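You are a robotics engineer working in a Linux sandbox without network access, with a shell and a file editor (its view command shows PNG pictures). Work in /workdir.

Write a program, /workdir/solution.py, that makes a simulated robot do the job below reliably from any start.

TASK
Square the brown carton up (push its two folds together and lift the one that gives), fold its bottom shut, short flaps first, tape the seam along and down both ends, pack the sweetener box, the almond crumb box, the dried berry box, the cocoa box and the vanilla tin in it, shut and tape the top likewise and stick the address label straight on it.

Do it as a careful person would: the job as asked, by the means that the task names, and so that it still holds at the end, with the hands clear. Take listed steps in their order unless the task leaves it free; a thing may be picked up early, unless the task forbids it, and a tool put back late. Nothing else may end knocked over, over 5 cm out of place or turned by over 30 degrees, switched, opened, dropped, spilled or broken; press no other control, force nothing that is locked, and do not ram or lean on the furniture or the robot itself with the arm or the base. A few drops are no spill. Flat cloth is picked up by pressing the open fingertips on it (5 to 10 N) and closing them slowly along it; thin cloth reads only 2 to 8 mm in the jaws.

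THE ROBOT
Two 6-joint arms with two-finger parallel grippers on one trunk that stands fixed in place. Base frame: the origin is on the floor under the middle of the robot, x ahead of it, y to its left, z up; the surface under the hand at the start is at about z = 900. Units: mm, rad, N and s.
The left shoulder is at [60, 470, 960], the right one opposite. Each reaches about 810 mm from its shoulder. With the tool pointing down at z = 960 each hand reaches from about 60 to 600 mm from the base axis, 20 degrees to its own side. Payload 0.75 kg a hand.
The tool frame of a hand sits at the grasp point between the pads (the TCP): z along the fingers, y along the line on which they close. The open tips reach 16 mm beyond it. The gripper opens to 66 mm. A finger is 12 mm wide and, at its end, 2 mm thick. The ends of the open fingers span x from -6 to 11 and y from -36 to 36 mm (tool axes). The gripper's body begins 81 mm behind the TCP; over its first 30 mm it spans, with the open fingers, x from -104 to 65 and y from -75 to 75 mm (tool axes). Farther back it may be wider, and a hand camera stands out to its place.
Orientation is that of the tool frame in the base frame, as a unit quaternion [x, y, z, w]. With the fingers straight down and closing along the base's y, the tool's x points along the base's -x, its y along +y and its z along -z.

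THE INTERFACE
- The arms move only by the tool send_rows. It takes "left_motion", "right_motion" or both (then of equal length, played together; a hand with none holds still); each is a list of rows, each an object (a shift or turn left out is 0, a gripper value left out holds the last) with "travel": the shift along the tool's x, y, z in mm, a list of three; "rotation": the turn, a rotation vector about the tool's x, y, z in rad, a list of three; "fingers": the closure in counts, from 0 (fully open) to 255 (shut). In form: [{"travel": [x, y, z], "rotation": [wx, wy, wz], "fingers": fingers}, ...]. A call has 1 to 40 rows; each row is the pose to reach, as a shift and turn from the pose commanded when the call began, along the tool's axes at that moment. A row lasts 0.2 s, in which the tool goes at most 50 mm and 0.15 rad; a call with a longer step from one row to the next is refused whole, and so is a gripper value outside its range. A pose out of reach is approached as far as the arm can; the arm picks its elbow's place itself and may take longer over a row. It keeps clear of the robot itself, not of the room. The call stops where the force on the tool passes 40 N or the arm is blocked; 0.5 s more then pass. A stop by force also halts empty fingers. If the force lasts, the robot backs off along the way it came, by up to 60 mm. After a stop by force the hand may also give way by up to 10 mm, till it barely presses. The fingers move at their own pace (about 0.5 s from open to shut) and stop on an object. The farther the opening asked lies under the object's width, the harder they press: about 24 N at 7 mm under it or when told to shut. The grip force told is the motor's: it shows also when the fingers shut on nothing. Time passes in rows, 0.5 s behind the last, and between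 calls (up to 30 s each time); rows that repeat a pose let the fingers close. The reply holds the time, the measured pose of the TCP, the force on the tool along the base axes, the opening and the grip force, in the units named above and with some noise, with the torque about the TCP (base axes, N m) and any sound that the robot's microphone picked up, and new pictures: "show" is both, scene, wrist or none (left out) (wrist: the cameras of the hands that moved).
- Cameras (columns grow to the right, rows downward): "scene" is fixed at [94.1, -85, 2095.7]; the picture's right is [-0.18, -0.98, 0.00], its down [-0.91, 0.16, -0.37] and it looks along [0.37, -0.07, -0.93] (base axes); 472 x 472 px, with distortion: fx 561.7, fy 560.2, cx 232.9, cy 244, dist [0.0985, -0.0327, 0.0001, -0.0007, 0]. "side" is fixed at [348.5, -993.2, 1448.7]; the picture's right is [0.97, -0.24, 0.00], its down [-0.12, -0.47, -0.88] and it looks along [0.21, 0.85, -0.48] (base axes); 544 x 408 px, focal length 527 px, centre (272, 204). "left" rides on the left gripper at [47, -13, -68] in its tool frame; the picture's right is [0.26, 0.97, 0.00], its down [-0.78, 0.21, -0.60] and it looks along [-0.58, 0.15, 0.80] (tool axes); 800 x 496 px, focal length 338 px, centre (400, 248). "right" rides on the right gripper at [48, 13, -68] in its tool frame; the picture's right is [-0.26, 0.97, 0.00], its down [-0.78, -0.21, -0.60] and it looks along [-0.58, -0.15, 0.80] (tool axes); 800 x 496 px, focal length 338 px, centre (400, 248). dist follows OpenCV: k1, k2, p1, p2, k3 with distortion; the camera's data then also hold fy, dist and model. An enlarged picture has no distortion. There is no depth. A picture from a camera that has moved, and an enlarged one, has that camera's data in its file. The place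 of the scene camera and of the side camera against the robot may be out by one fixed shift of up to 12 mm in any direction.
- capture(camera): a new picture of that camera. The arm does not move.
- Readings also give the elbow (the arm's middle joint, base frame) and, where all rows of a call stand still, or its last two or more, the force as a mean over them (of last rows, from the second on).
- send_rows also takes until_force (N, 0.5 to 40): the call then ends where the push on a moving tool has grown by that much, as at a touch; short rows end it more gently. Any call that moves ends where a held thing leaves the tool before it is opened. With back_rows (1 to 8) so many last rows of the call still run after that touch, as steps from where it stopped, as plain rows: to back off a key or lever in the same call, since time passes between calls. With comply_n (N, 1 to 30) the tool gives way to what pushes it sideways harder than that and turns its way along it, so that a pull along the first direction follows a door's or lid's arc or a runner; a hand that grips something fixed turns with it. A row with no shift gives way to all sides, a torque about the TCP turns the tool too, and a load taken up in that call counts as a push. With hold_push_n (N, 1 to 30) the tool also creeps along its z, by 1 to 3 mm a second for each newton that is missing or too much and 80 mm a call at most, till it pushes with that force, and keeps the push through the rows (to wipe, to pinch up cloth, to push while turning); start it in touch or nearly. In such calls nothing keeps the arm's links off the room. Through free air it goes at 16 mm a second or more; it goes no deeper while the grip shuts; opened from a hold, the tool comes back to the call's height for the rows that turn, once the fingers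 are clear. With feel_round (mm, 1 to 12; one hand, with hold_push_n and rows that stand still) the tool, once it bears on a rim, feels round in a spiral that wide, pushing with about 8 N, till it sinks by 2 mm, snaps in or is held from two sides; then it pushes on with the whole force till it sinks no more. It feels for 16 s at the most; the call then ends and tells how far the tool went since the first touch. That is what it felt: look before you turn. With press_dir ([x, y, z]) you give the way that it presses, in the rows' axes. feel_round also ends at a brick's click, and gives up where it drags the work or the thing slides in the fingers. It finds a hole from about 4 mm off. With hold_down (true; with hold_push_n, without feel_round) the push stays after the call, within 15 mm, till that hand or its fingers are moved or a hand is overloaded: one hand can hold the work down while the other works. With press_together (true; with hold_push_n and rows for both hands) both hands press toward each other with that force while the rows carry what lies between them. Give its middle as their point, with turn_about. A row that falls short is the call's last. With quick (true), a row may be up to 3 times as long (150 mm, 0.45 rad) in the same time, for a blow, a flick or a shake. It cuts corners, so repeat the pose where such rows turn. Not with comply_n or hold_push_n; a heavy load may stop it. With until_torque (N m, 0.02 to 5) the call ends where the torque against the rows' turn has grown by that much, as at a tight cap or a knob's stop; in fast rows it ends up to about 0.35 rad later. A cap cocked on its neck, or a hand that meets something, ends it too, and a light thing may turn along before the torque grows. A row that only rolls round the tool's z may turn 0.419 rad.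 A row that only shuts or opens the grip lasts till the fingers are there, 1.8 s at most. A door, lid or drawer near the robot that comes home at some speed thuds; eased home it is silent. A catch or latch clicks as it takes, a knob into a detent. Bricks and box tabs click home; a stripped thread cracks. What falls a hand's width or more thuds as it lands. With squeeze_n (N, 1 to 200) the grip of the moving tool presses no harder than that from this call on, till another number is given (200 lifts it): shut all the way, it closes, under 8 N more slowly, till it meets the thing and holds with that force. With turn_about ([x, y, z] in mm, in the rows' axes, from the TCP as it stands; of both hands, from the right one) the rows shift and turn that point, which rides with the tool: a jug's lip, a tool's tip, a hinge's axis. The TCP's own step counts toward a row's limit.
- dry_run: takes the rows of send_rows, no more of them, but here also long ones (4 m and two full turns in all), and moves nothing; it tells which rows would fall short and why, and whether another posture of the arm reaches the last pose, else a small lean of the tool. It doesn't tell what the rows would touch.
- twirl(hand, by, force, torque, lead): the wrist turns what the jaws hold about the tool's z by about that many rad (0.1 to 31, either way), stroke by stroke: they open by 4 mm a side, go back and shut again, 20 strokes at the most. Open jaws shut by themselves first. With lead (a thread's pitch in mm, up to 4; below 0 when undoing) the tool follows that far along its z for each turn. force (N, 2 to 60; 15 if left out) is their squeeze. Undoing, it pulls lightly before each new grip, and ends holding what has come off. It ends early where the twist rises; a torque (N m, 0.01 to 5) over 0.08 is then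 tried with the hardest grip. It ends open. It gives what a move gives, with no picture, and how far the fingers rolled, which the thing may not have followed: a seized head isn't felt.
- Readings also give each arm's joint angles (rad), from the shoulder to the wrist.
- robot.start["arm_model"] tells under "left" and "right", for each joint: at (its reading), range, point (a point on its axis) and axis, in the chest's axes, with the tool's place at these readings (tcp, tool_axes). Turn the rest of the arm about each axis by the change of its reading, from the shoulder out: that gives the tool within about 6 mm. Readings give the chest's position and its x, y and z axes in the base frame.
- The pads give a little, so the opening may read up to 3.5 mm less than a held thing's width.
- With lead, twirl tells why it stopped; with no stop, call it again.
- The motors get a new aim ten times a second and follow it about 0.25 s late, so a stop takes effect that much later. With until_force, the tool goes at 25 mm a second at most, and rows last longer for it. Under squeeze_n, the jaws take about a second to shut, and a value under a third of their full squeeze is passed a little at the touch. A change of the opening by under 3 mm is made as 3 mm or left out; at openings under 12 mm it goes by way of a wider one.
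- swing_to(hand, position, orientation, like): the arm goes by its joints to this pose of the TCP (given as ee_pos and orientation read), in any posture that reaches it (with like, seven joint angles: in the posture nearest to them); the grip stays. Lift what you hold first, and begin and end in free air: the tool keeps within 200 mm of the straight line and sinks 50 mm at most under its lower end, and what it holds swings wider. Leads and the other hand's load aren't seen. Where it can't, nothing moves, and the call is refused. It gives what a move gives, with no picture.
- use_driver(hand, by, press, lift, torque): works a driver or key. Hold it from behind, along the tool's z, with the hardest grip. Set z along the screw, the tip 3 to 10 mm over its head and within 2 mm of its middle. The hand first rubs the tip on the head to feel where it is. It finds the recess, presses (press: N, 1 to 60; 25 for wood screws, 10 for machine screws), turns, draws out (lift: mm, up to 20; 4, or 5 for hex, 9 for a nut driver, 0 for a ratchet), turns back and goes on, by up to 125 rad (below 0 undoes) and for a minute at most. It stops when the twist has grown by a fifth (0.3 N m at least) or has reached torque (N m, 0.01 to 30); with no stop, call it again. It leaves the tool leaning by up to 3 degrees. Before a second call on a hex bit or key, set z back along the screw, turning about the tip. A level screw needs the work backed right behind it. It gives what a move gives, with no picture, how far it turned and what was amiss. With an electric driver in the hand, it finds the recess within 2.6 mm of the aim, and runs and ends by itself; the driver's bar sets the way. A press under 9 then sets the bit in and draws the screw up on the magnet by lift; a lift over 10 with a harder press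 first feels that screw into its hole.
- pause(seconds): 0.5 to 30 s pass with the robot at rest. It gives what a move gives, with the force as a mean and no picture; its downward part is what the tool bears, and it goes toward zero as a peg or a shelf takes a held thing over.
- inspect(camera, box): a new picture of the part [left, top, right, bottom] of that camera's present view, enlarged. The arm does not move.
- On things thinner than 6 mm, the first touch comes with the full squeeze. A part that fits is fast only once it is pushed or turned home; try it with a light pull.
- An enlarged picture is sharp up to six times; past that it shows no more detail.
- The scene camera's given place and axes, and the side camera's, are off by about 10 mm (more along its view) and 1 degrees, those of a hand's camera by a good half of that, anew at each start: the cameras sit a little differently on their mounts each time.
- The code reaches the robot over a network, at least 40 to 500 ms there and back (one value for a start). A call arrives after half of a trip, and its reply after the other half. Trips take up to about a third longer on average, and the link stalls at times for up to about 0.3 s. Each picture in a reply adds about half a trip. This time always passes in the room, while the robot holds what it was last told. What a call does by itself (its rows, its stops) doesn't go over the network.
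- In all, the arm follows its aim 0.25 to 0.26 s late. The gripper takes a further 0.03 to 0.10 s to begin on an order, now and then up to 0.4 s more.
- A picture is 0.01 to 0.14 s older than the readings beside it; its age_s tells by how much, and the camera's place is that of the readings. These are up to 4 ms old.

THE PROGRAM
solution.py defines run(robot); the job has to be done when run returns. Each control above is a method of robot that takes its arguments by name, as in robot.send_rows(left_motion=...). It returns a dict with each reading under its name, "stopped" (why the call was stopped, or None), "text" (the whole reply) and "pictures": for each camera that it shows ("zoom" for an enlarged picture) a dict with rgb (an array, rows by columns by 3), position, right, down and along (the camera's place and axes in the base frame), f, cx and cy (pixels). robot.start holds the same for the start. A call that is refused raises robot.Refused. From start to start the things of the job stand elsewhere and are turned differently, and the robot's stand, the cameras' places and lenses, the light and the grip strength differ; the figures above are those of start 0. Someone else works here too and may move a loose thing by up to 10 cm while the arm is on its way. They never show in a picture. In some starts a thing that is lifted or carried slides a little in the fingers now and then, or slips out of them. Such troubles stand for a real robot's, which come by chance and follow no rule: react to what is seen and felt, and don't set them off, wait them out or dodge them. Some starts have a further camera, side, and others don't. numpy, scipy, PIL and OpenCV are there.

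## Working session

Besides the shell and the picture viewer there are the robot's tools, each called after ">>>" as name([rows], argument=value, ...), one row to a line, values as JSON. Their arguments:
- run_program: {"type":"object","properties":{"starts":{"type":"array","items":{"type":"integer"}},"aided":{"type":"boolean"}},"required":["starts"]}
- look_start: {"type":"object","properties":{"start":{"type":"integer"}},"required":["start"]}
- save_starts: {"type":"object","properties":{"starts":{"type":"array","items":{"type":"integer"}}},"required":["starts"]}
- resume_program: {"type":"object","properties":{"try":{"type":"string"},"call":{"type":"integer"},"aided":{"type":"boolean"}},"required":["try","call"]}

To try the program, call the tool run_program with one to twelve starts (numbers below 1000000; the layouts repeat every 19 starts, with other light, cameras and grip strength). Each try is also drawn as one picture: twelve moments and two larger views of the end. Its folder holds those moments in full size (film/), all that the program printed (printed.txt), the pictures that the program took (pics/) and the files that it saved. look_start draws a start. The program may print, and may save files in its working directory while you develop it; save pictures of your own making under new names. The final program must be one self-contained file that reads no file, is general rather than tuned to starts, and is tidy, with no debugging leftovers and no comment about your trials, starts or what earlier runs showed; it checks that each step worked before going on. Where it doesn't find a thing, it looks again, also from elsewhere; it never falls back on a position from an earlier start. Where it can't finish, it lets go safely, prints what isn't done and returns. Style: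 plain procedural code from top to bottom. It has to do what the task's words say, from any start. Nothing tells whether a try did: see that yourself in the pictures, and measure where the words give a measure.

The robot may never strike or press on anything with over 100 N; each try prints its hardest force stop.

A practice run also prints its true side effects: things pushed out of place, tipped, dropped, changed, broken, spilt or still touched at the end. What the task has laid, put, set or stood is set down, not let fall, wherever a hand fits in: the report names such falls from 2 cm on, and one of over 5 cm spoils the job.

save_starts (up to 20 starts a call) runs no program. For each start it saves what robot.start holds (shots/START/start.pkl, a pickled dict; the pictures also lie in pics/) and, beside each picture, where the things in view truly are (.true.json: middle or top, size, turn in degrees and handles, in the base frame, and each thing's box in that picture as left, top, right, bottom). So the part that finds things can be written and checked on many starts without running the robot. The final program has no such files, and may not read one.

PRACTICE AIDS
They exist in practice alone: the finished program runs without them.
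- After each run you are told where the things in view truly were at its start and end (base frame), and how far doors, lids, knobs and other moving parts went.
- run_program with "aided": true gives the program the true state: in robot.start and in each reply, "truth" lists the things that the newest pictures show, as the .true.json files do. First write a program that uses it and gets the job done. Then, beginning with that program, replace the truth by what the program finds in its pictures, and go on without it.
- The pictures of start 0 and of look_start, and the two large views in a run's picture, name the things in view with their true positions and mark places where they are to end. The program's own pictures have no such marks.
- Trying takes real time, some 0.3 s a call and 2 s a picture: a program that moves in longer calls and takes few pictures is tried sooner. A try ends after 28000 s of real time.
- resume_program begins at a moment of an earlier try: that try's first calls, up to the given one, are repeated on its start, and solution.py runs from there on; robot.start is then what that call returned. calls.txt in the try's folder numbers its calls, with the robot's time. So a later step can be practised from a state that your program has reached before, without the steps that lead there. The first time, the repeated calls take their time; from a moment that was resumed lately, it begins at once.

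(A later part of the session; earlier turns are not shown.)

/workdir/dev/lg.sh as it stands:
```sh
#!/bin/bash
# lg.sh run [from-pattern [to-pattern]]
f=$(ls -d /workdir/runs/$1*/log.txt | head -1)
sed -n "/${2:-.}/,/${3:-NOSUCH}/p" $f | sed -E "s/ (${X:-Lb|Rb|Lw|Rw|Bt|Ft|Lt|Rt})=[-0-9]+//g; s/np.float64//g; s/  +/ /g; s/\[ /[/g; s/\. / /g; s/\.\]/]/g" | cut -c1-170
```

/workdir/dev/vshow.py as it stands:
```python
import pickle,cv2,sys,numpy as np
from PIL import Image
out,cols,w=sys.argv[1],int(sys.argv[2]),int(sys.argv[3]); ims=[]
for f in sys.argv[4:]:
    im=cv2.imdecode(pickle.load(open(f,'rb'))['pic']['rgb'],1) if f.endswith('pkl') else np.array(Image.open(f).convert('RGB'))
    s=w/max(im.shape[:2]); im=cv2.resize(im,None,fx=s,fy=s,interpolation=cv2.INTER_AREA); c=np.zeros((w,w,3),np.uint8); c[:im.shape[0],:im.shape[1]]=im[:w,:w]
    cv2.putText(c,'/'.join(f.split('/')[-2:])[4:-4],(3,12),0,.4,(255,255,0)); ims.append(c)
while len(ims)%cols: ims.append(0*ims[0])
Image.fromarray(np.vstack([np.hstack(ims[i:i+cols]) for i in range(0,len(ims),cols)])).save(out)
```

```bash
cd /workdir && dev/lg.sh 080_start25 'CKPT long' | grep -v "^ [0-9]* \[" | head -120; ls runs/080_start19 runs/080_start19/film
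```

```text
CKPT long 162 t 399.6
 carton [403 -167.5] psi 50.1 shear -0.5
 slid l in carton [-13.7 115.2 121.6] lag [-11.3 6.6 -1.4] F [-7 0 0]
 r in carton [-20.1 -115 121.1] lag [-2.9 -7.6 -1.9] F [8 -17 0]
 168 C[343 -213 1028] y-40 t90 Fb=52
 carton [392.5 -160.5] psi 44.6 shear -1.4
184 gun r [440 -472 913] lag [-1.7 -3.1 -2 ] rot 1.0 F [-4 0 0] w 21.8
 red tape gun [487.0, -452.0, 929.0] -17.0 0 [[392.0, -440.0, 929.0]]
185 lifted r [440 -470 1066] lag [-1.9 -3.2 1.6] rot 0.9 F [1 1 -9] w 21.8
 red tape gun [488.0, -461.0, 1080.0] -18.0 7 [[394.0, -449.0, 1092.0]]
 held [2 -2.5 -30.3] [-1.5 7.8 0.8]
 held [12.5 -6.9 -41.7] [6.3 8.7 -0.1]
CKPT gunbottom 190 t 455.8
 seam l in carton [4.5 69 174.4] lag [7.2 0.1 -0.8] F [-5 -9 31]
 198 C[343 -207 1021] y-42 t90 Bb=88 Bw=93 Fb=90
CKPT hoverbottom 198 t 472.9
 HEARD 206 rip
 HEARD 218 rip
 HEARD 220 rip
 HEARD 232 rip
 HEARD 233 rip, rip
 HEARD 234 rip
 HEARD 235 rip
 236 let go C[343 -206 1021] y-42 t90 Bb=90 Bw=93 Fb=90
 HEARD 239 rip
 far flap l in carton [51.7 57.4 189.7] lag [-2.3 3.5 -0.6] F [0 8 18]
 239 C[343 -206 1021] y-42 t90 Bb=90 Bw=93 Fb=90
 HEARD 240 rip
 HEARD 241 rip
 HEARD 244 rip
 HEARD 246 rip
CKPT edge 247 t 559.3
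 HEARD 266 rip
 HEARD 267 rip
CKPT cut 277 t 602.8
 heard 15 {-1: 2, 1: 2} False
 HEARD 285 snap
 286 taped C[383 -235 1021] y-36 t90 Bb=90 Bw=93 Fb=90
291 gun down r [442 -464 921] lag [0.9 4.2 3.5] rot 1.2 F [1 1 0] w 21.8
 red tape gun [489.0, -443.0, 935.0] -15.0 2 [[394.0, -435.0, 938.0]]
 left red tape gun [486.0, -444.0, 929.0] -15.0 0 [[391.0, -437.0, 929.0]]
 carton [430 -177] psi 53.3 shear -2.4
CKPT taped 300 t 667.0
 carton [430 -177] psi 53.3 shear -2.4
 rolls 180 0.0
308 clamp l [339 -116 1003] lag [-6.6 -3.1 3.2] rot 1.0 F [-12 13 1] w 55.5
308 r [519 -259 995] lag [3.1 -11.1 -4.7] rot 1.2 F [11 -10 -4] w 0.0
 308 C[390 -241 1035] y-38 t90 Bb=90 Fb=90
309 lifted l [348 -117 1142] lag [-3.8 1 6.4] rot 1.2 F [-10 12 3] w 55.5
309 r [509 -248 1062] lag [-0.1 -5.3 8 ] rot 1.2 F [9 -7 -3] w 0.0
 309 C[375 -214 1067] y-34 t88 Bb=90 Fb=90
311 rolled l [346 -119 1139] lag [-6.5 -1.7 3.6] rot 0.9 F [-9 8 3] w 55.8
311 r [506 -244 1065] lag [-3.2 -1 10.2] rot 1.5 F [6 -5 -3] w 0.0
 311 C[369 -233 1058] y-24 t92 Bb=90 Fb=90
313 down l [379 -111 1072] lag [33.2 2.1 107.8] rot 11.5 F [1 -8 38] w 55.5
313 r [493 -214 976] lag [-22.7 34.1 11.5] rot 5.5 F [2 0 1] w 0.0
 313 C[365 -206 1021] y-25 t90 Bb=90 Bw=92 Fb=90
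 STOP 314 stopped in row 4 (left hand): the force on the tool passed its limit at 40 N (the readings are from after the stop); the commanded pose is now the measured one
 315 free C[366 -204 1021] y-25 t90 Bb=90 Bw=92 Fb=90
CKPT flipped 317 t 714.2
 carton [399.5 -138 ] psi 65.2 shear -2.1
 carton [399.5 -138.5] psi 65.0 shear -1.7
 carton [400 -137.5] psi 65.6 shear -2.0
 carton [400.5 -136 ] psi 66.4 shear -3.3
FAILED splayed the carton could not be brought to its place
runs/080_start19:
bottom_taped_left.png
bottom_taped_side.png
calls.txt
ck_crease.pkl
ck_cut.pkl
ck_edge.pkl
ck_flipped.pkl
ck_gunbottom.pkl
ck_hoverbottom.pkl
ck_long.pkl
ck_open.pkl
ck_pinch.pkl
ck_short.pkl
ck_stand.pkl
ck_survey.pkl
ck_taped.pkl
fail_scene.png
fail_side.png
film
film.png
log.txt
pics
printed.txt
rolled.png
solution.py
v_002_all.pkl
v_003_board.pkl
v_004_gun.pkl
v_005_label.pkl
v_006_bg0.pkl
v_007_bg1.pkl
v_008_bg2.pkl
v_010_tip.pkl
v_012_tip.pkl
v_014_tip.pkl
v_016_tip.pkl
v_018_tip.pkl
v_021_tip.pkl
v_023_tip.pkl
v_025_flat.pkl
v_039_flat.pkl
v_055_flat.pkl
v_082_carton.pkl
v_096_carton.pkl
v_110_carton.pkl
v_127_carton.pkl
v_141_carton.pkl
v_151_carton.pkl
v_161_carton.pkl
v_171_carton.pkl
v_172_gun.pkl
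v_176_wrist.pkl
v_186_roller.pkl
v_188_roller.pkl
v_245_carton.pkl
v_250_carton.pkl
v_269_carton.pkl
v_279_carton.pkl
v_288_carton.pkl
v_298_carton.pkl

runs/080_start19/film:
00_0s.png
01_26s.png
02_52s.png
03_91s.png
04_123s.png
05_154s.png
06_199s.png
07_246s.png
08_318s.png
09_423s.png
10_531s.png
11_647s.png
```

View /workdir/runs/080_start19/film.png

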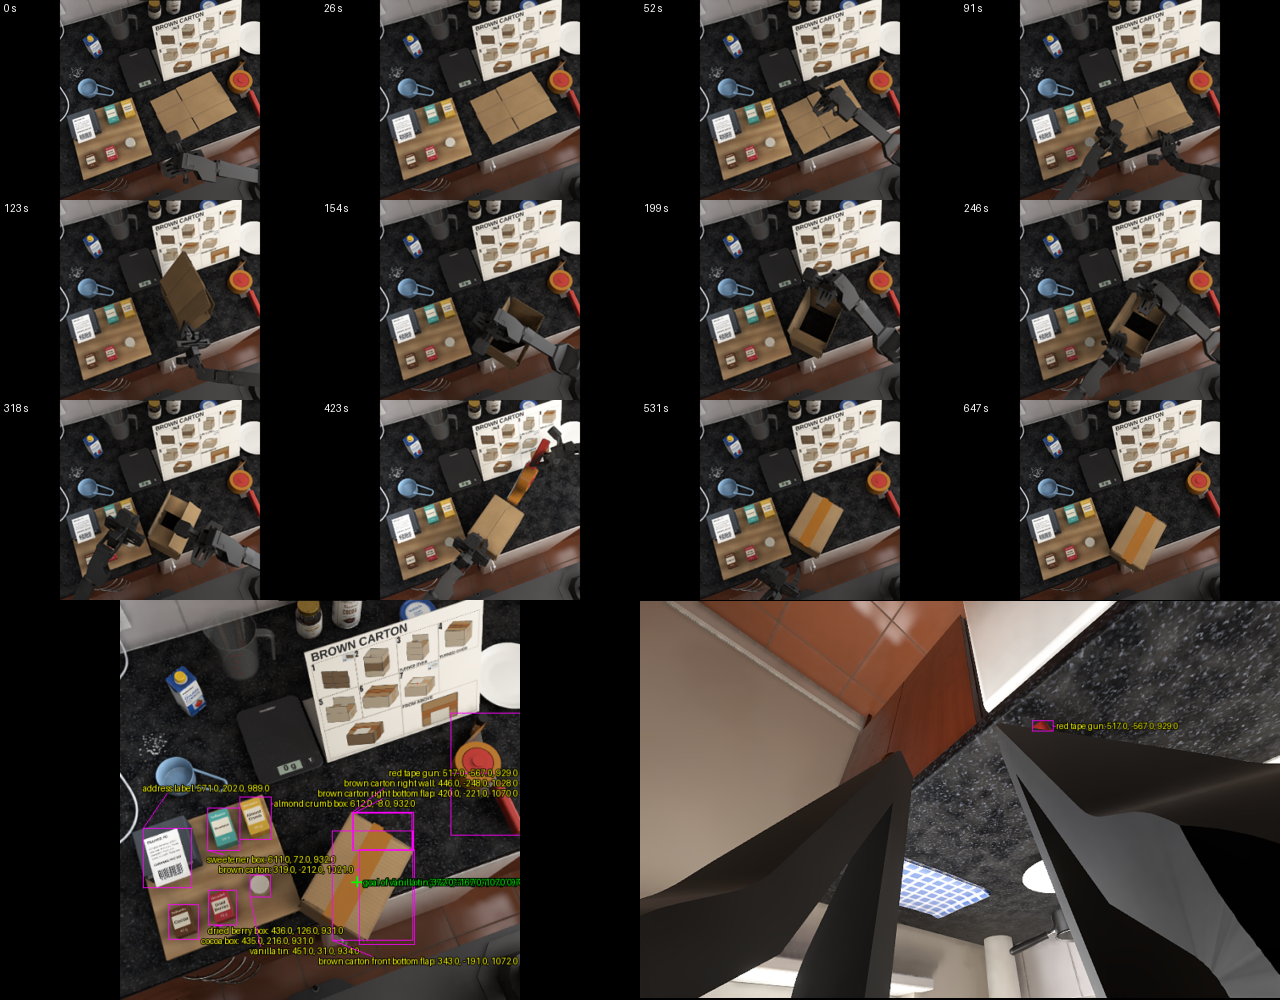

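```bash
cd /workdir && ls runs/080_start*/rolled.png runs/080_start*/bottom_taped*; python3 dev/vshow.py pics/m.png 3 500 runs/080_start19/rolled.png runs/080_start25/rolled.png runs/080_start19/bottom_taped_side.png runs/080_start19/bottom_taped_left.png runs/080_start25/bottom_taped_left.png runs/080_start25/fail_scene.png
```

```text
runs/080_start19/bottom_taped_left.png
runs/080_start19/bottom_taped_side.png
runs/080_start19/rolled.png
runs/080_start25/bottom_taped_left.png
runs/080_start25/bottom_taped_side.png
runs/080_start25/rolled.png
runs/080_start27/bottom_taped_left.png
runs/080_start27/bottom_taped_side.png
runs/080_start29/bottom_taped_left.png
runs/080_start29/bottom_taped_side.png
```

View /workdir/pics/m.png

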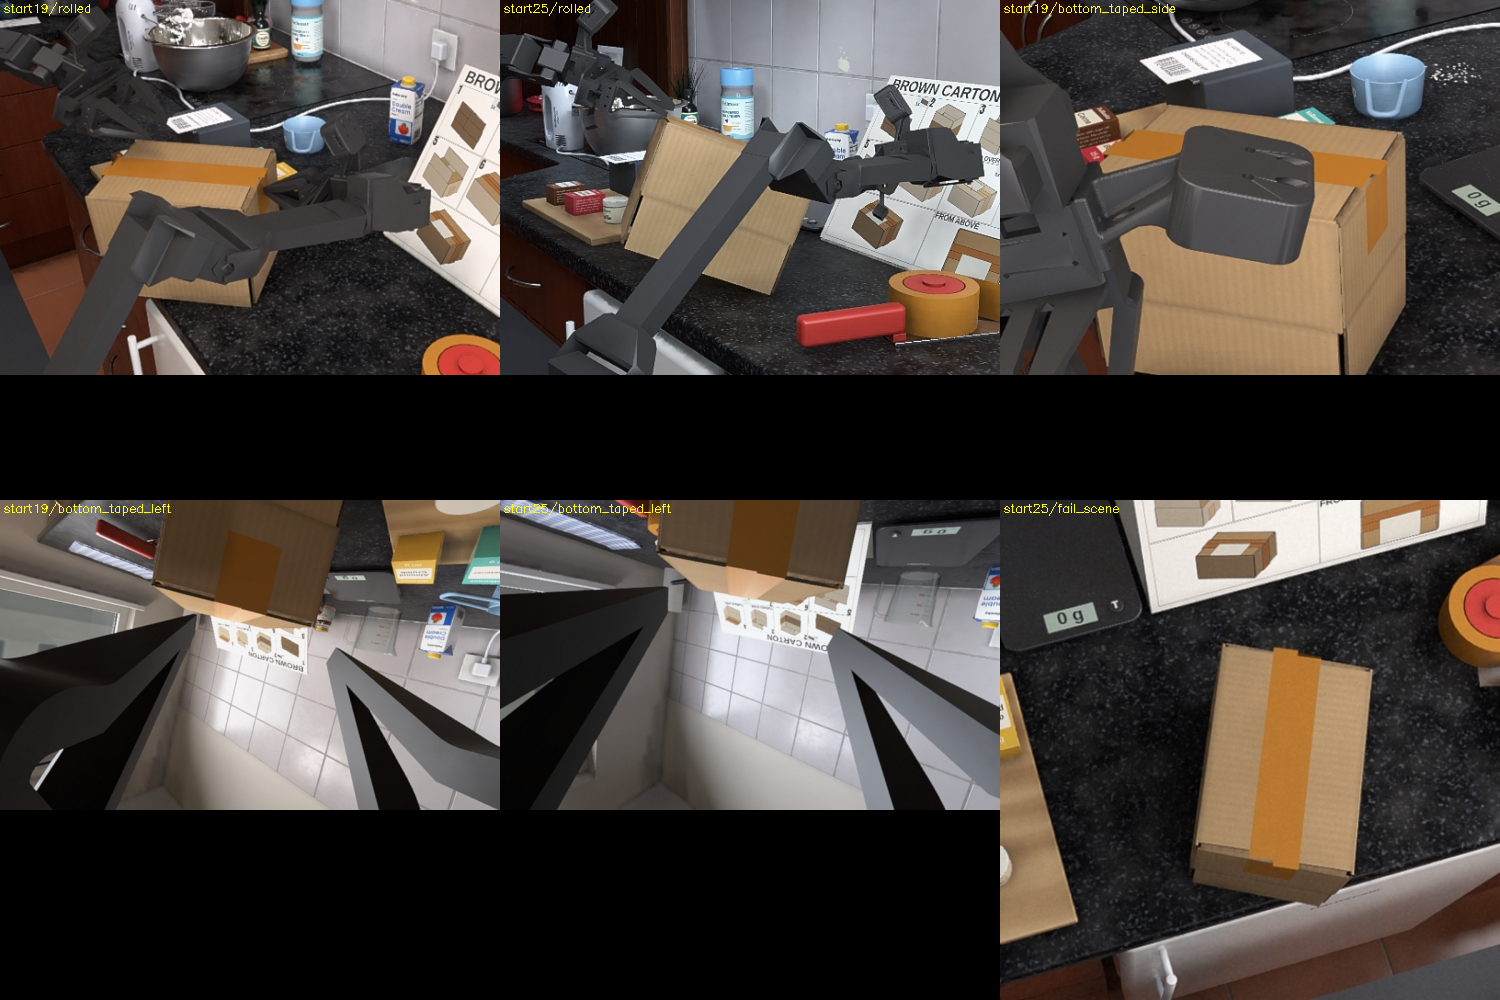

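```bash
cd /workdir && for s in 26 33; do echo == $s; dev/lg.sh 080_start$s 'CKPT short' | head -48; done
```

```text
== 26
CKPT short 160 t 342.1
 carton [379 -237] psi 47.7 shear -1.0
 broken r in carton [-48 61.8 219.6] lag [2.8 -0.8 3.1] F [-12 0 -3]
 l in carton [80 56.7 179.9] lag [4 0.3 2.4] F [10 13 0]
 165 C[339 -286 1021] y-38 t90 Bb=12 Bw=93 Fb=33
 shut r in carton [-19.9 60.6 170.8] lag [0.7 -0.6 2.3] F [3 -2 15]
 l in carton [83.6 55.4 180.1] lag [4.4 -0 2.6] F [6 12 -4]
 166 C[337 -288 1021] y-38 t90 Bb=8 Bw=93 Fb=90
 168 gable C[336 -293 1021] y-36 t90 Bb=2 Bw=93 Fb=52
 carton [382.5 -235 ] psi 53.9 shear -2.7
 broken l in carton [49.7 56.6 223.3] lag [9.1 -4.4 6.8] F [8 0 3]
 r in carton [-81.7 74.7 158.2] lag [3.5 -3 0.7] F [-6 -2 0]
 175 C[359 -291 1021] y-28 t85 Bb=34 Bw=93 Fb=52
 shut l in carton [16.9 67.7 174.7] lag [-0.1 2.5 6.2] F [0 0 10]
 r in carton [-79.2 75.6 157.8] lag [3.5 -0.6 0.3] F [-2 -1 -2]
 176 C[357 -294 1021] y-29 t90 Bb=90 Bw=92 Fb=52
 178 gable C[357 -293 1021] y-29 t90 Bb=52 Bw=92 Fb=52
CKPT long 180 t 407.9
 carton [395.5 -229.5] psi 61.2 shear -2.4
 REACH right [505.4 -296.6 1023 ] [-55.9 62.5 -54.5] 596 from [0.1 0.9 0.6 1 2.2 -1.8] to [0.1 0.9 0.6 0.9 2.2 -1.9]
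FAILED taped the right hand cannot reach [505 -297 1023]
== 33
CKPT short 121 t 262.5
 carton [379 -182] psi 48.8 shear 0.0
 broken r in carton [-60.8 66.6 217.6] lag [1.9 -2.2 1.1] F [-14 0 -6]
 l in carton [67.5 59 178.4] lag [3.4 -1.3 0.9] F [5 3 0]
 126 C[345 -228 1026] y-37 t92 Bb=10 Bw=93 Fb=17
 shut r in carton [-36 66.1 170.9] lag [0.7 -1 2.4] F [4 0 14]
 l in carton [68.3 59.5 178.5] lag [5.1 -1.8 1 ] F [1 0 1]
 127 C[345 -228 1021] y-38 t90 Bb=6 Bw=93 Fb=90
 129 gable C[344 -233 1021] y-36 t90 Bb=2 Bw=93 Fb=52
 carton [390 -174.5] psi 54.0 shear -2.2
 broken l in carton [46 61.4 220.4] lag [1.3 -0.3 3.9] F [15 12 -3]
 r in carton [-79 82.9 159.4] lag [1.4 -1.2 1.9] F [-7 0 -2]
 136 C[369 -233 1021] y-27 t87 Bb=25 Bw=93 Fb=51
 shut l in carton [16.1 71.2 183.1] lag [-3.4 1.3 14.6] F [-3 -4 15]
 r in carton [-77.9 85.1 159.6] lag [1.5 -0.9 2.1] F [1 -1 -2]
 137 C[370 -235 1021] y-28 t90 Bb=90 Bw=93 Fb=51
 139 gable C[371 -235 1021] y-28 t90 Bb=52 Bw=93 Fb=51
CKPT long 141 t 322.6
 carton [408 -170.5] psi 62.5 shear -2.3
 slid l in carton [19.3 107.5 119.8] lag [1 -1.8 -3.2] F [-6 -1 0]
 r in carton [25.7 -110.6 125.7] lag [-1.4 -2.2 2.7] F [5 -15 0]
 149 C[310 -230 1022] y-49 t90 Bb=52 Bw=93
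 carton [367.5 -181.5] psi 41.2 shear -2.7
 slid l in carton [16.7 107.1 122 ] lag [3.1 -1 -1 ] F [0 5 0]
 r in carton [28.2 -110.4 127.6] lag [-2.5 -1.9 4.6] F [-9 0 -2]
 157 C[307 -227 1021] y-52 t90 Bb=52 Bw=93
 carton [366.5 -181 ] psi 39.1 shear -2.6
 slid l in carton [13.5 107.5 124.3] lag [-0.1 -0.6 1.3] F [4 14 0]
 r in carton [26.3 -110.3 126.1] lag [-2.1 -1.9 3.1] F [-8 0 -2]
 166 C[309 -227 1021] y-51 t90 Bb=52 Bw=93
 carton [368.5 -182 ] psi 39.9 shear -2.8
 slid l in carton [16.4 107.5 121.8] lag [1.5 -1.4 -1.2] F [-4 -3 -1]
 r in carton [24.9 -110.6 130.4] lag [-1.4 -2.7 7.4] F [-10 0 -2]
 174 C[310 -228 1022] y-51 t90 Bb=52 Bw=93
FAILED taped the carton could not be brought to its place
```

```bash
cd /workdir && for s in 27 29; do echo == $s; dev/lg.sh 080_start$s 'CKPT short' | grep -v "^ [0-9]* \[" | grep -v HEARD | head -58; done
```

```text
== 27
CKPT short 130 t 297.9
 carton [366.5 -233.5] psi 35.5 shear -1.5
 broken r in carton [-50.9 72.3 220 ] lag [3.3 0.7 3.5] F [-13 0 -3]
 l in carton [74.1 59.7 172.5] lag [2 0.6 -5 ] F [5 5 0]
 135 C[323 -274 1029] y-50 t93 Bb=9 Bw=92 Fb=26
 shut r in carton [-26.4 72.9 171.3] lag [-0.6 1.1 2.8] F [-1 0 12]
 l in carton [73.7 60 172.3] lag [0.3 -0.5 -5.2] F [1 -2 2]
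 136 C[325 -277 1021] y-48 t90 Bb=3 Bw=93 Fb=90
 138 gable C[325 -278 1021] y-48 t90 Bb=2 Bw=93 Fb=52
 carton [382.5 -231 ] psi 41.8 shear -2.5
 broken l in carton [56.7 65 218.9] lag [11.7 -2.7 2.4] F [10 6 0]
 r in carton [-77.3 84.6 158.2] lag [3.3 -0.6 0.7] F [-6 -1 -2]
 145 C[347 -285 1021] y-41 t88 Bb=24 Bw=93 Fb=52
 shut l in carton [55.2 63.3 197.4] lag [34.8 -6.2 28.9] F [8 4 13]
 r in carton [-76.4 83.7 157.2] lag [1.7 -2.9 -0.3] F [-4 -2 -2]
 146 C[346 -288 1021] y-41 t90 Bb=46 Bw=93 Fb=52
 148 gable C[346 -288 1021] y-39 t90 Bb=25 Bw=93 Fb=52
CKPT long 150 t 363.1
 carton [395 -232] psi 51.1 shear -2.3
 slid l in carton [10.1 109.3 119.2] lag [-0.1 -1.4 -3.8] F [-8 -6 0]
 r in carton [7.5 -105.5 126.5] lag [0.9 0.7 3.5] F [5 -13 0]
 156 C[318 -291 1023] y-54 t90 Bw=93 Fb=52
 carton [378.5 -248.5] psi 35.1 shear -2.2
169 gun r [426 -650 914] lag [0.7 3.8 -1.2] rot 0.7 F [1 -2 3] w 22.0
 red tape gun [464.0, -643.0, 929.0] -1.0 0 [[370.0, -658.0, 929.0]]
170 lifted r [426 -652 1062] lag [0.6 1.5 -2 ] rot 0.6 F [1 0 -10] w 21.8
 red tape gun [468.0, -642.0, 1075.0] -3.0 7 [[375.0, -656.0, 1086.0]]
 held [1.6 -3.1 -33 ] [-2.2 11.2 -0.9]
 held [-0.9 -0.2 -34 ] [-2.7 11.8 -0.7]
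CKPT gunbottom 176 t 420.1
 seam l in carton [-11.2 73.1 183.5] lag [0.1 3.2 -0.4] F [0 0 29]
 183 C[319 -283 1021] y-56 t90 Bb=22 Bw=93 Fb=90
CKPT hoverbottom 183 t 436.7
 232 let go C[317 -285 1021] y-56 t90 Bb=22 Bw=93 Fb=90
 far flap l in carton [17.1 89.9 170.2] lag [-0.5 2.5 -2.8] F [-2 3 18]
 238 C[334 -281 1023] y-68 t90 Bb=19 Bw=93 Fb=89
CKPT edge 267 t 585.5
CKPT cut 291 t 620.0
 heard 0 {-1: 0, 1: 0} False
 300 taped C[347 -284 1021] y-64 t90 Bb=18 Bw=92 Fb=53
306 gun down r [426 -652 917] lag [1.1 1 -0.1] rot 1.1 F [1 -1 2] w 22.0
 red tape gun [471.0, -649.0, 932.0] -5.0 1 [[377.0, -658.0, 934.0]]
 left red tape gun [470.0, -649.0, 929.0] -5.0 0 [[376.0, -659.0, 929.0]]
 carton [415 -253.5] psi 26.2 shear -2.0
FAILED taped not taped
== 29
CKPT short 132 t 282.4
 carton [374 -165] psi 40.4 shear -2.5
 broken r in carton [-54.8 67.4 218.7] lag [1.2 0 2.2] F [-16 -2 -4]
 l in carton [70.7 57.2 178.9] lag [0.2 -0.3 1.4] F [5 5 0]
 137 C[328 -207 1027] y-46 t92 Bb=11 Bw=93 Fb=21
 shut r in carton [-30.6 67.1 171.7] lag [1.1 1.6 3.2] F [3 1 10]
 l in carton [72.6 57.3 178.6] lag [4.8 -0.3 1.1] F [1 2 0]
 138 C[330 -205 1021] y-46 t90 Bb=6 Bw=93 Fb=88
 140 gable C[330 -208 1021] y-45 t90 Bb=2 Bw=93 Fb=51
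 carton [385 -158] psi 44.6 shear -2.3
 broken l in carton [53.3 65.5 218.1] lag [4.6 -0.7 1.6] F [11 10 -2]
 r in carton [-76.5 79.3 157.3] lag [1 -1.1 -0.2] F [-9 -2 -4]
 147 C[346 -215 1021] y-39 t88 Bb=20 Bw=93 Fb=51
 shut l in carton [53.3 60.6 192.6] lag [31 -7.3 24.1] F [4 -2 22]
 r in carton [-75.6 83.6 156.3] lag [0.2 -1.8 -1.2] F [-4 0 0]
 148 C[350 -218 1021] y-37 t90 Bb=40 Bw=93 Fb=51
 150 gable C[359 -215 1021] y-30 t90 Bb=21 Bw=93 Fb=50
CKPT long 152 t 343.4
 carton [399 -152.5] psi 59.4 shear -2.0
 slid l in carton [-3 110.9 120.1] lag [0.3 -2 -2.9] F [-6 -1 -1]
 r in carton [3.7 -106.7 123 ] lag [-0.4 -2.5 -0 ] F [5 -16 0]
 159 C[330 -219 1022] y-49 t90 Bw=93 Fb=50
 carton [386 -171] psi 40.4 shear -2.0
170 gun r [424 -536 914] lag [-0 1.3 -1 ] rot 0.3 F [0 -1 0] w 22.7
 red tape gun [461.0, -519.0, 929.0] 1.0 0 [[368.0, -539.0, 929.0]]
171 lifted r [423 -539 1065] lag [-1.6 -2.7 0.5] rot 0.8 F [0 0 -9] w 21.6
 red tape gun [460.0, -523.0, 1076.0] -1.0 8 [[366.0, -538.0, 1084.0]]
 held [-6.7 -11.6 -25 ] [-1.8 9 -3.4]
 held [-9.1 -11.1 -28.5] [0.8 9.4 -3.3]
CKPT gunbottom 177 t 397.2
 seam l in carton [-43.4 74.8 195.3] lag [3.3 3.2 -0.8] F [3 12 21]
 186 C[361 -188 1022] y-51 t90 Bb=36 Bw=93 Fb=66
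CKPT hoverbottom 186 t 414.1
 STOP 236 stopped in row 17 (left hand): the held thing left the tool; the commanded pose is now the measured one
 237 let go C[373 -178 1021] y-52 t90 Bb=36 Bw=90 Fb=47
 far flap l in carton [-31 62.2 200.1] lag [1.4 -1 -1.9] F [2 12 20]
 243 C[371 -161 1022] y-73 t85 Bb=35 Bw=89 Fb=65
CKPT edge 272 t 558.8
 REACH right [171.1 82.3 958.2] [98.7 -16.2 -1.9] 596 from [1.7 1.2 0.6 -1.5 1.9 0.2] to [1.7 1.2 0.6 -1.5 1.9 0.2]
Taping was broken off: the right hand cannot reach [171 82 958]
 heard 0 {-1: 0, 1: 0} False
 278 taped C[351 -135 1021] y-89 t90 Bb=36 Bw=89 Fb=53
284 gun down r [426 -536 918] lag [1.8 1.1 0.8] rot 1.1 F [0 0 3] w 22.0
 red tape gun [465.0, -522.0, 935.0] -3.0 8 [[371.0, -535.0, 924.0]]
 left red tape gun [464.0, -522.0, 929.0] -3.0 0 [[370.0, -535.0, 929.0]]
 carton [425 -133] psi 1.1 shear 0.5
FAILED taped not taped
```

```bash
cd /workdir && dev/lg.sh 080_start25 'CKPT hoverbottom' 'CKPT taped' | sed -E 's/, \[[-0-9, ]*\]\] lag/ lag/; s/ moved / m/' | head -120 | cut -c1-125
```

```text
CKPT hoverbottom 198 t 472.9
 199 [-134, 129, 44, [0, 0], 0, [0, 0, 0] lag [-2 0 -4] true [20 -147 112] yaw -10 lean 44 m[5 3] 2 w 21.8
 200 [-120, 129, 44, [4, 0], 0, [0, 0, 0] lag [-3 4 -2] true [20 -122 124] yaw -9 lean 47 m[6 3] 2 w 21.8
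 201 [-120, 135, 44, [4, 0], 0, [0, 3, 0] lag [-2 2 -6] true [22 -123 123] yaw -9 lean 46 m[6 3] 2 w 21.8
 202 [-120, 149, 44, [4, 0], 0, [0, 4, 0] lag [-3 1 -9] true [27 -122 134] yaw -11 lean 46 m[6 3] 2 w 21.9
 203 [-120, 159, 44, [4, 0], 0, [0, 5, 0] lag [-2 1 -10] true [31 -124 143] yaw -12 lean 46 m[6 4] 3 w 21.9
 204 [-120, 159, 44, [5, 0], -4, [0, 6, 0] lag [-2 -1 -7] true [24 -123 148] yaw -13 lean 47 m[6 4] 3 w 21.9
 205 [-120, 149, 44, [5, 0], -4, [0, 5, 0] lag [-3 0 -1] true [18 -124 143] yaw -12 lean 46 m[6 4] 3 w 21.9
 HEARD 206 rip
 206 [-120, 135, 44, [5, 0], -4, [0, 5, 0] lag [-3 -0 0] true [13 -122 131] yaw -11 lean 46 m[6 4] 3 w 21.9
 207 [-120, 129, 44, [5, 0], -4, [0, 5, 0] lag [-3 0 2] true [9 -122 127] yaw -9 lean 46 m[6 4] 3 w 21.9
 208 [-120, 129, 44, [5, 0], 4, [0, 5, 0] lag [-6 -1 -1] true [22 -122 121] yaw -6 lean 45 m[6 4] 2 w 21.9
 209 [-120, 135, 44, [5, 0], 4, [0, 5, 0] lag [-5 0 -3] true [28 -122 126] yaw -8 lean 46 m[6 4] 2 w 21.9
 210 [-120, 149, 44, [5, 0], 4, [0, 5, 0] lag [-3 -0 -9] true [35 -122 137] yaw -9 lean 46 m[6 4] 2 w 21.9
 211 [-120, 159, 44, [5, 0], 4, [0, 5, 0] lag [-3 0 -9] true [40 -123 144] yaw -10 lean 46 m[6 4] 2 w 22.1
 212 [-120, 159, 44, [6, 0], 0, [0, 5, 0] lag [-6 -0 -6] true [47 -124 149] yaw -14 lean 47 m[6 4] 2 w 22.1
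 213 [-120, 149, 44, [6, 0], 0, [0, 5, 0] lag [-3 1 1] true [40 -124 145] yaw -11 lean 46 m[6 4] 2 w 22.1
 214 [-120, 135, 44, [6, 0], 0, [0, 6, 0] lag [-4 0 3] true [34 -123 134] yaw -11 lean 46 m[6 4] 2 w 22.1
 215 [-120, 129, 44, [6, 0], 0, [0, 6, 0] lag [-4 -0 2] true [32 -123 128] yaw -11 lean 46 m[6 4] 3 w 22.1
 216 [-120, 129, 44, [6, 0], -8, [0, 6, 0] lag [-0 -1 -7] true [-6 -121 117] yaw -11 lean 46 m[6 4] 3 w 22.1
 217 [-120, 135, 44, [6, 0], -8, [0, 5, 0] lag [-3 0 -4] true [-8 -121 127] yaw -11 lean 46 m[6 4] 3 w 22.1
 HEARD 218 rip
 218 [-120, 149, 44, [6, 0], -8, [0, 5, 0] lag [-3 1 -2] true [-8 -121 143] yaw -11 lean 46 m[6 4] 3 w 22.1
 219 [-120, 159, 44, [6, 0], -8, [0, 6, 0] lag [-3 0 -8] true [-2 -121 148] yaw -12 lean 46 m[6 4] 3 w 22.1
 HEARD 220 rip
 220 [-120, 167, 44, [4, 0], 0, [0, 6, 0] lag [-3 3 0] true [33 -123 161] yaw -12 lean 44 m[6 4] 3 w 22.1
 221 [-120, 174, 44, [4, 0], 0, [0, 6, 0] lag [-4 3 -5] true [38 -124 163] yaw -14 lean 45 m[6 4] 3 w 22.1
 222 [-120, 181, 44, [4, 0], 0, [0, 6, 0] lag [-2 3 -6] true [40 -124 169] yaw -14 lean 45 m[6 4] 3 w 22.1
 223 [-120, 188, 44, [4, 0], 0, [0, 6, 0] lag [-3 7 -4] true [45 -119 181] yaw -14 lean 47 m[6 4] 2 w 22.1
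 224 [-120, 195, 44, [4, 0], 0, [0, 6, 0] lag [-4 12 -1] true [48 -115 190] yaw -14 lean 46 m[6 4] 2 w 22.1
 225 [-78, 197, 32, [0, 0], 0, [0, 6, 10] lag [-3 0 -6] true [29 -88 194] yaw -11 lean 31 m[6 4] 2 w 21.8
 226 [-76, 183, 30, [0, -4], 0, [0, 6, 10] lag [-2 2 -1] true [28 -88 185] yaw -11 lean 28 m[6 4] 2 w 21.9
 227 [-50, 183, 18, [0, -5], 0, [0, 6, 15] lag [-4 -2 -11] true [11 -63 184] yaw -1 lean 16 m[6 4] 2 w 21.8
 228 [-76, 183, 30, [0, -6], 0, [0, 6, 9] lag [-2 3 -2] true [24 -85 185] yaw -8 lean 28 m[6 4] 2 w 22.1
 229 [-50, 183, 18, [0, -7], 0, [0, 6, 11] lag [-6 -3 -11] true [7 -57 185] yaw -1 lean 18 m[6 4] 2 w 22.2
 230 [-76, 183, 30, [0, -6], 0, [0, 6, 9] lag [-3 2 -3] true [36 -85 186] yaw -9 lean 28 m[6 4] 2 w 22.2
 231 [-50, 183, 18, [0, -7], 0, [0, 6, 11] lag [-6 -3 -10] true [19 -59 184] yaw -1 lean 18 m[6 4] 2 w 22.2
 HEARD 232 rip
 232 [-76, 183, 30, [0, -6], 0, [0, 6, 9] lag [-4 1 -3] true [14 -83 186] yaw -8 lean 29 m[6 4] 2 w 22.2
 HEARD 233 rip, rip
 233 [-50, 183, 18, [0, -7], 0, [0, 6, 10] lag [-5 -3 -10] true [-4 -58 184] yaw -1 lean 18 m[6 4] 2 w 22.2
 HEARD 234 rip
 234 [-22, 183, 6, [0, -7], 0, [0, 6, 8] lag [-7 -1 -11] true [-11 -22 184] yaw -1 lean 7 m[6 4] 2 w 22.1
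 HEARD 235 rip
 235 [6, 183, 0, [0, -7], 0, [0, 6, 3] lag [-6 -3 -8] true [-7 5 184] yaw -2 lean 1 m[6 4] 2 w 22.1
 236 let go C[343 -206 1021] y-42 t90 Bb=90 Bw=93 Fb=90
 HEARD 239 rip
 far flap l in carton [51.7 57.4 189.7] lag [-2.3 3.5 -0.6] F [0 8 18]
 239 C[343 -206 1021] y-42 t90 Bb=90 Bw=93 Fb=90
 HEARD 240 rip
 240 [34, 183, -6, [0, -6], 0, [0, 6, 1] lag [-8 0 -8] true [-1 40 184] yaw -2 lean -3 m[6 4] 2 w 21.9
 HEARD 241 rip
 241 [62, 183, -10, [0, -6], 0, [0, 6, -1] lag [-7 -2 -8] true [0 66 184] yaw -2 lean -8 m[6 4] 2 w 21.8
 242 [88, 183, -14, [0, -6], 0, [0, 6, -3] lag [-6 -16 -7] true [-0 73 183] yaw -4 lean -15 m[6 4] 2 w 21.8
 243 [62, 183, -10, [0, -7], 0, [0, 6, -4] lag [-5 3 -5] true [0 66 183] yaw -2 lean -9 m[6 4] 2 w 21.8
 HEARD 244 rip
 244 [88, 183, -14, [0, -7], 0, [0, 6, -3] lag [-5 -12 -7] true [-1 79 184] yaw -3 lean -14 m[6 4] 2 w 21.8
 245 [90, 183, -14, [0, -6], 0, [0, 6, -4] lag [-6 -4 -6] true [-3 90 184] yaw -3 lean -13 m[6 4] 2 w 21.8
 HEARD 246 rip
 246 [99, 183, -14, [0, -6], 0, [0, 6, -4] lag [-6 1 -6] true [0 103 184] yaw -2 lean -13 m[6 4] 2 w 21.8
 247 [108, 183, -14, [0, -6], 0, [0, 6, -4] lag [-6 3 -10] true [4 116 178] yaw -2 lean -12 m[6 4] 2 w 21.8
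CKPT edge 247 t 559.3
 248 [132, 175, -35, [0, 0], 0, [0, -4, -4] lag [-4 1 -1] true [18 131 188] yaw -6 lean -34 m[6 4] 2 w 21.8
 249 [138, 167, -84, [0, 0], 0, [0, -4, -4] lag [-0 -0 -3] true [5 148 175] yaw -2 lean -82 m[6 4] 2 w 21.8
 250 [136, 160, -84, [0, 0], 2, [0, -4, -4] lag [1 2 -7] true [6 152 167] yaw 1 lean -83 m[6 4] 2 w 21.8
 251 [120, 160, -84, [-4, 0], 2, [0, -4, -4] lag [1 -10 -6] true [9 119 177] yaw 0 lean -85 m[6 4] 2 w 21.8
 252 [136, 150, -84, [0, 0], 2, [0, -4, -4] lag [-0 -1 -1] true [6 146 169] yaw 2 lean -83 m[6 4] 2 w 21.8
 253 [120, 150, -84, [-4, 0], 2, [0, -4, -4] lag [1 -11 -6] true [11 121 161] yaw 0 lean -85 m[6 4] 2 w 21.8
 254 [136, 140, -84, [0, 0], 2, [0, -4, -4] lag [-0 -1 -0] true [8 150 151] yaw 1 lean -83 m[6 4] 2 w 21.8
 255 [120, 140, -84, [-4, 0], 2, [0, -4, -4] lag [1 -11 -7] true [13 121 149] yaw 0 lean -85 m[6 4] 2 w 21.8
 256 [136, 130, -84, [0, 0], 2, [0, -4, -4] lag [0 -1 1] true [10 149 141] yaw 2 lean -83 m[6 4] 2 w 21.8
 257 [120, 130, -84, [-4, 0], 2, [0, -4, -4] lag [1 -10 -7] true [15 124 136] yaw 1 lean -84 m[6 4] 2 w 21.8
 258 [120, 129, -84, [-5, 0], 2, [0, -4, -4] lag [1 -12 -5] true [14 121 140] yaw 0 lean -85 m[6 4] 2 w 21.8
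 259 [120, 114, -84, [-5, 0], 2, [0, -11, -4] lag [1 -7 -4] true [17 122 123] yaw 2 lean -85 m[6 4] 2 w 21.8
 260 [120, 98, -84, [-5, 0], 2, [0, -15, -4] lag [1 -4 -4] true [17 122 105] yaw 2 lean -84 m[6 4] 2 w 21.8
 261 [120, 84, -84, [-5, 0], 2, [0, -17, -4] lag [2 -2 1] true [19 123 96] yaw 3 lean -84 m[6 4] 2 w 21.8
 262 [120, 84, -84, [-6, 0], 6, [0, -18, -4] lag [-1 -3 -7] true [24 123 88] yaw 7 lean -84 m[6 4] 2 w 21.8
 263 [120, 98, -84, [-6, 0], 6, [0, -19, -4] lag [0 -2 -7] true [24 123 101] yaw 7 lean -84 m[6 4] 2 w 21.8
 264 [120, 114, -84, [-6, 0], 6, [0, -19, -4] lag [1 -2 -9] true [24 123 114] yaw 7 lean -83 m[6 4] 2 w 21.8
 265 [120, 129, -84, [-6, 0], 6, [0, -19, -4] lag [1 -1 -9] true [22 123 129] yaw 6 lean -83 m[6 4] 2 w 21.8
 HEARD 266 rip
 266 [120, 129, -84, [-6, 0], -2, [0, -19, -4] lag [-1 0 -0] true [9 120 138] yaw -2 lean -83 m[6 4] 2 w 21.8
 HEARD 267 rip
 267 [120, 114, -84, [-6, 0], -2, [0, -18, -4] lag [-2 -1 1] true [8 121 124] yaw -2 lean -83 m[6 4] 2 w 21.8
 268 [120, 98, -84, [-6, 0], -2, [0, -18, -4] lag [-2 -2 0] true [8 120 108] yaw -2 lean -83 m[6 4] 2 w 21.8
 269 [120, 84, -84, [-6, 0], -2, [0, -18, -4] lag [0 -2 2] true [11 120 96] yaw -2 lean -83 m[6 4] 2 w 21.8
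 270 [120, 84, -84, [-6, 0], 2, [0, -18, -4] lag [-1 -3 -7] true [26 121 87] yaw 2 lean -84 m[6 4] 2 w 21.8
 271 [120, 98, -84, [-6, 0], 2, [0, -19, -4] lag [-1 -1 -7] true [23 121 101] yaw 2 lean -84 m[6 4] 2 w 21.8
 272 [120, 114, -84, [-6, 0], 2, [0, -19, -4] lag [-1 -2 -9] true [24 121 114] yaw 2 lean -83 m[6 4] 2 w 21.9
 273 [120, 129, -84, [-6, 0], 2, [0, -19, -4] lag [0 -1 -8] true [24 122 130] yaw 2 lean -83 m[7 4] 3 w 21.9
 274 [120, 129, -84, [-6, 0], 10, [0, -19, -4] lag [0 -3 -6] true [21 124 132] yaw 11 lean -83 m[7 4] 3 w 21.9
 275 [120, 114, -84, [-6, 0], 10, [0, -21, -4] lag [0 -3 1] true [22 124 125] yaw 12 lean -83 m[7 4] 3 w 21.9
 276 [120, 98, -84, [-6, 0], 10, [0, -21, -4] lag [0 -3 1] true [22 124 108] yaw 12 lean -83 m[7 4] 3 w 21.9
 277 [120, 84, -84, [-6, 0], 10, [0, -22, -4] lag [2 -2 1] true [25 123 93] yaw 12 lean -83 m[7 4] 3 w 21.9
CKPT cut 277 t 602.8
 278 [120, 86, -60, [-3, 0], 0, [0, -23, -4] lag [-0 6 -6] true [21 121 88] yaw -0 lean -59 m[7 4] 3 w 22.2
 279 [120, 86, -42, [-3, 0], 0, [0, -23, -4] lag [-2 15 -3] true [11 128 90] yaw -5 lean -40 m[6 3] 2 w 22.7
 280 [120, 86, -36, [-3, 0], 0, [0, -23, -4] lag [-2 14 -0] true [14 136 92] yaw -6 lean -34 m[8 -7] 4 w 22.7
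 281 [120, 86, -30, [-3, 0], 0, [0, -23, -4] lag [1 15 3] true [19 142 96] yaw -7 lean -29 m[10 -16] 5 w 22.7
 282 [120, 86, -24, [-3, 0], 0, [0, -23, -4] lag [2 24 8] true [8 152 100] yaw -1 lean -22 m[10 -16] 5 w 22.7
 283 [120, 86, -18, [-3, 0], 0, [0, -23, -4] lag [3 14 12] true [17 160 103] yaw -6 lean -17 m[14 -37] 8 w 22.7
 heard 15 {-1: 2, 1: 2} False
 HEARD 285 snap
 286 taped C[383 -235 1021] y-36 t90 Bb=90 Bw=93 Fb=90
291 gun down r [442 -464 921] lag [0.9 4.2 3.5] rot 1.2 F [1 1 0] w 21.8
 red tape gun [489.0, -443.0, 935.0] -15.0 2 [[394.0, -435.0, 938.0]]
 left red tape gun [486.0, -444.0, 929.0] -15.0 0 [[391.0, -437.0, 929.0]]
 carton [430 -177] psi 53.3 shear -2.4
CKPT taped 300 t 667.0
```

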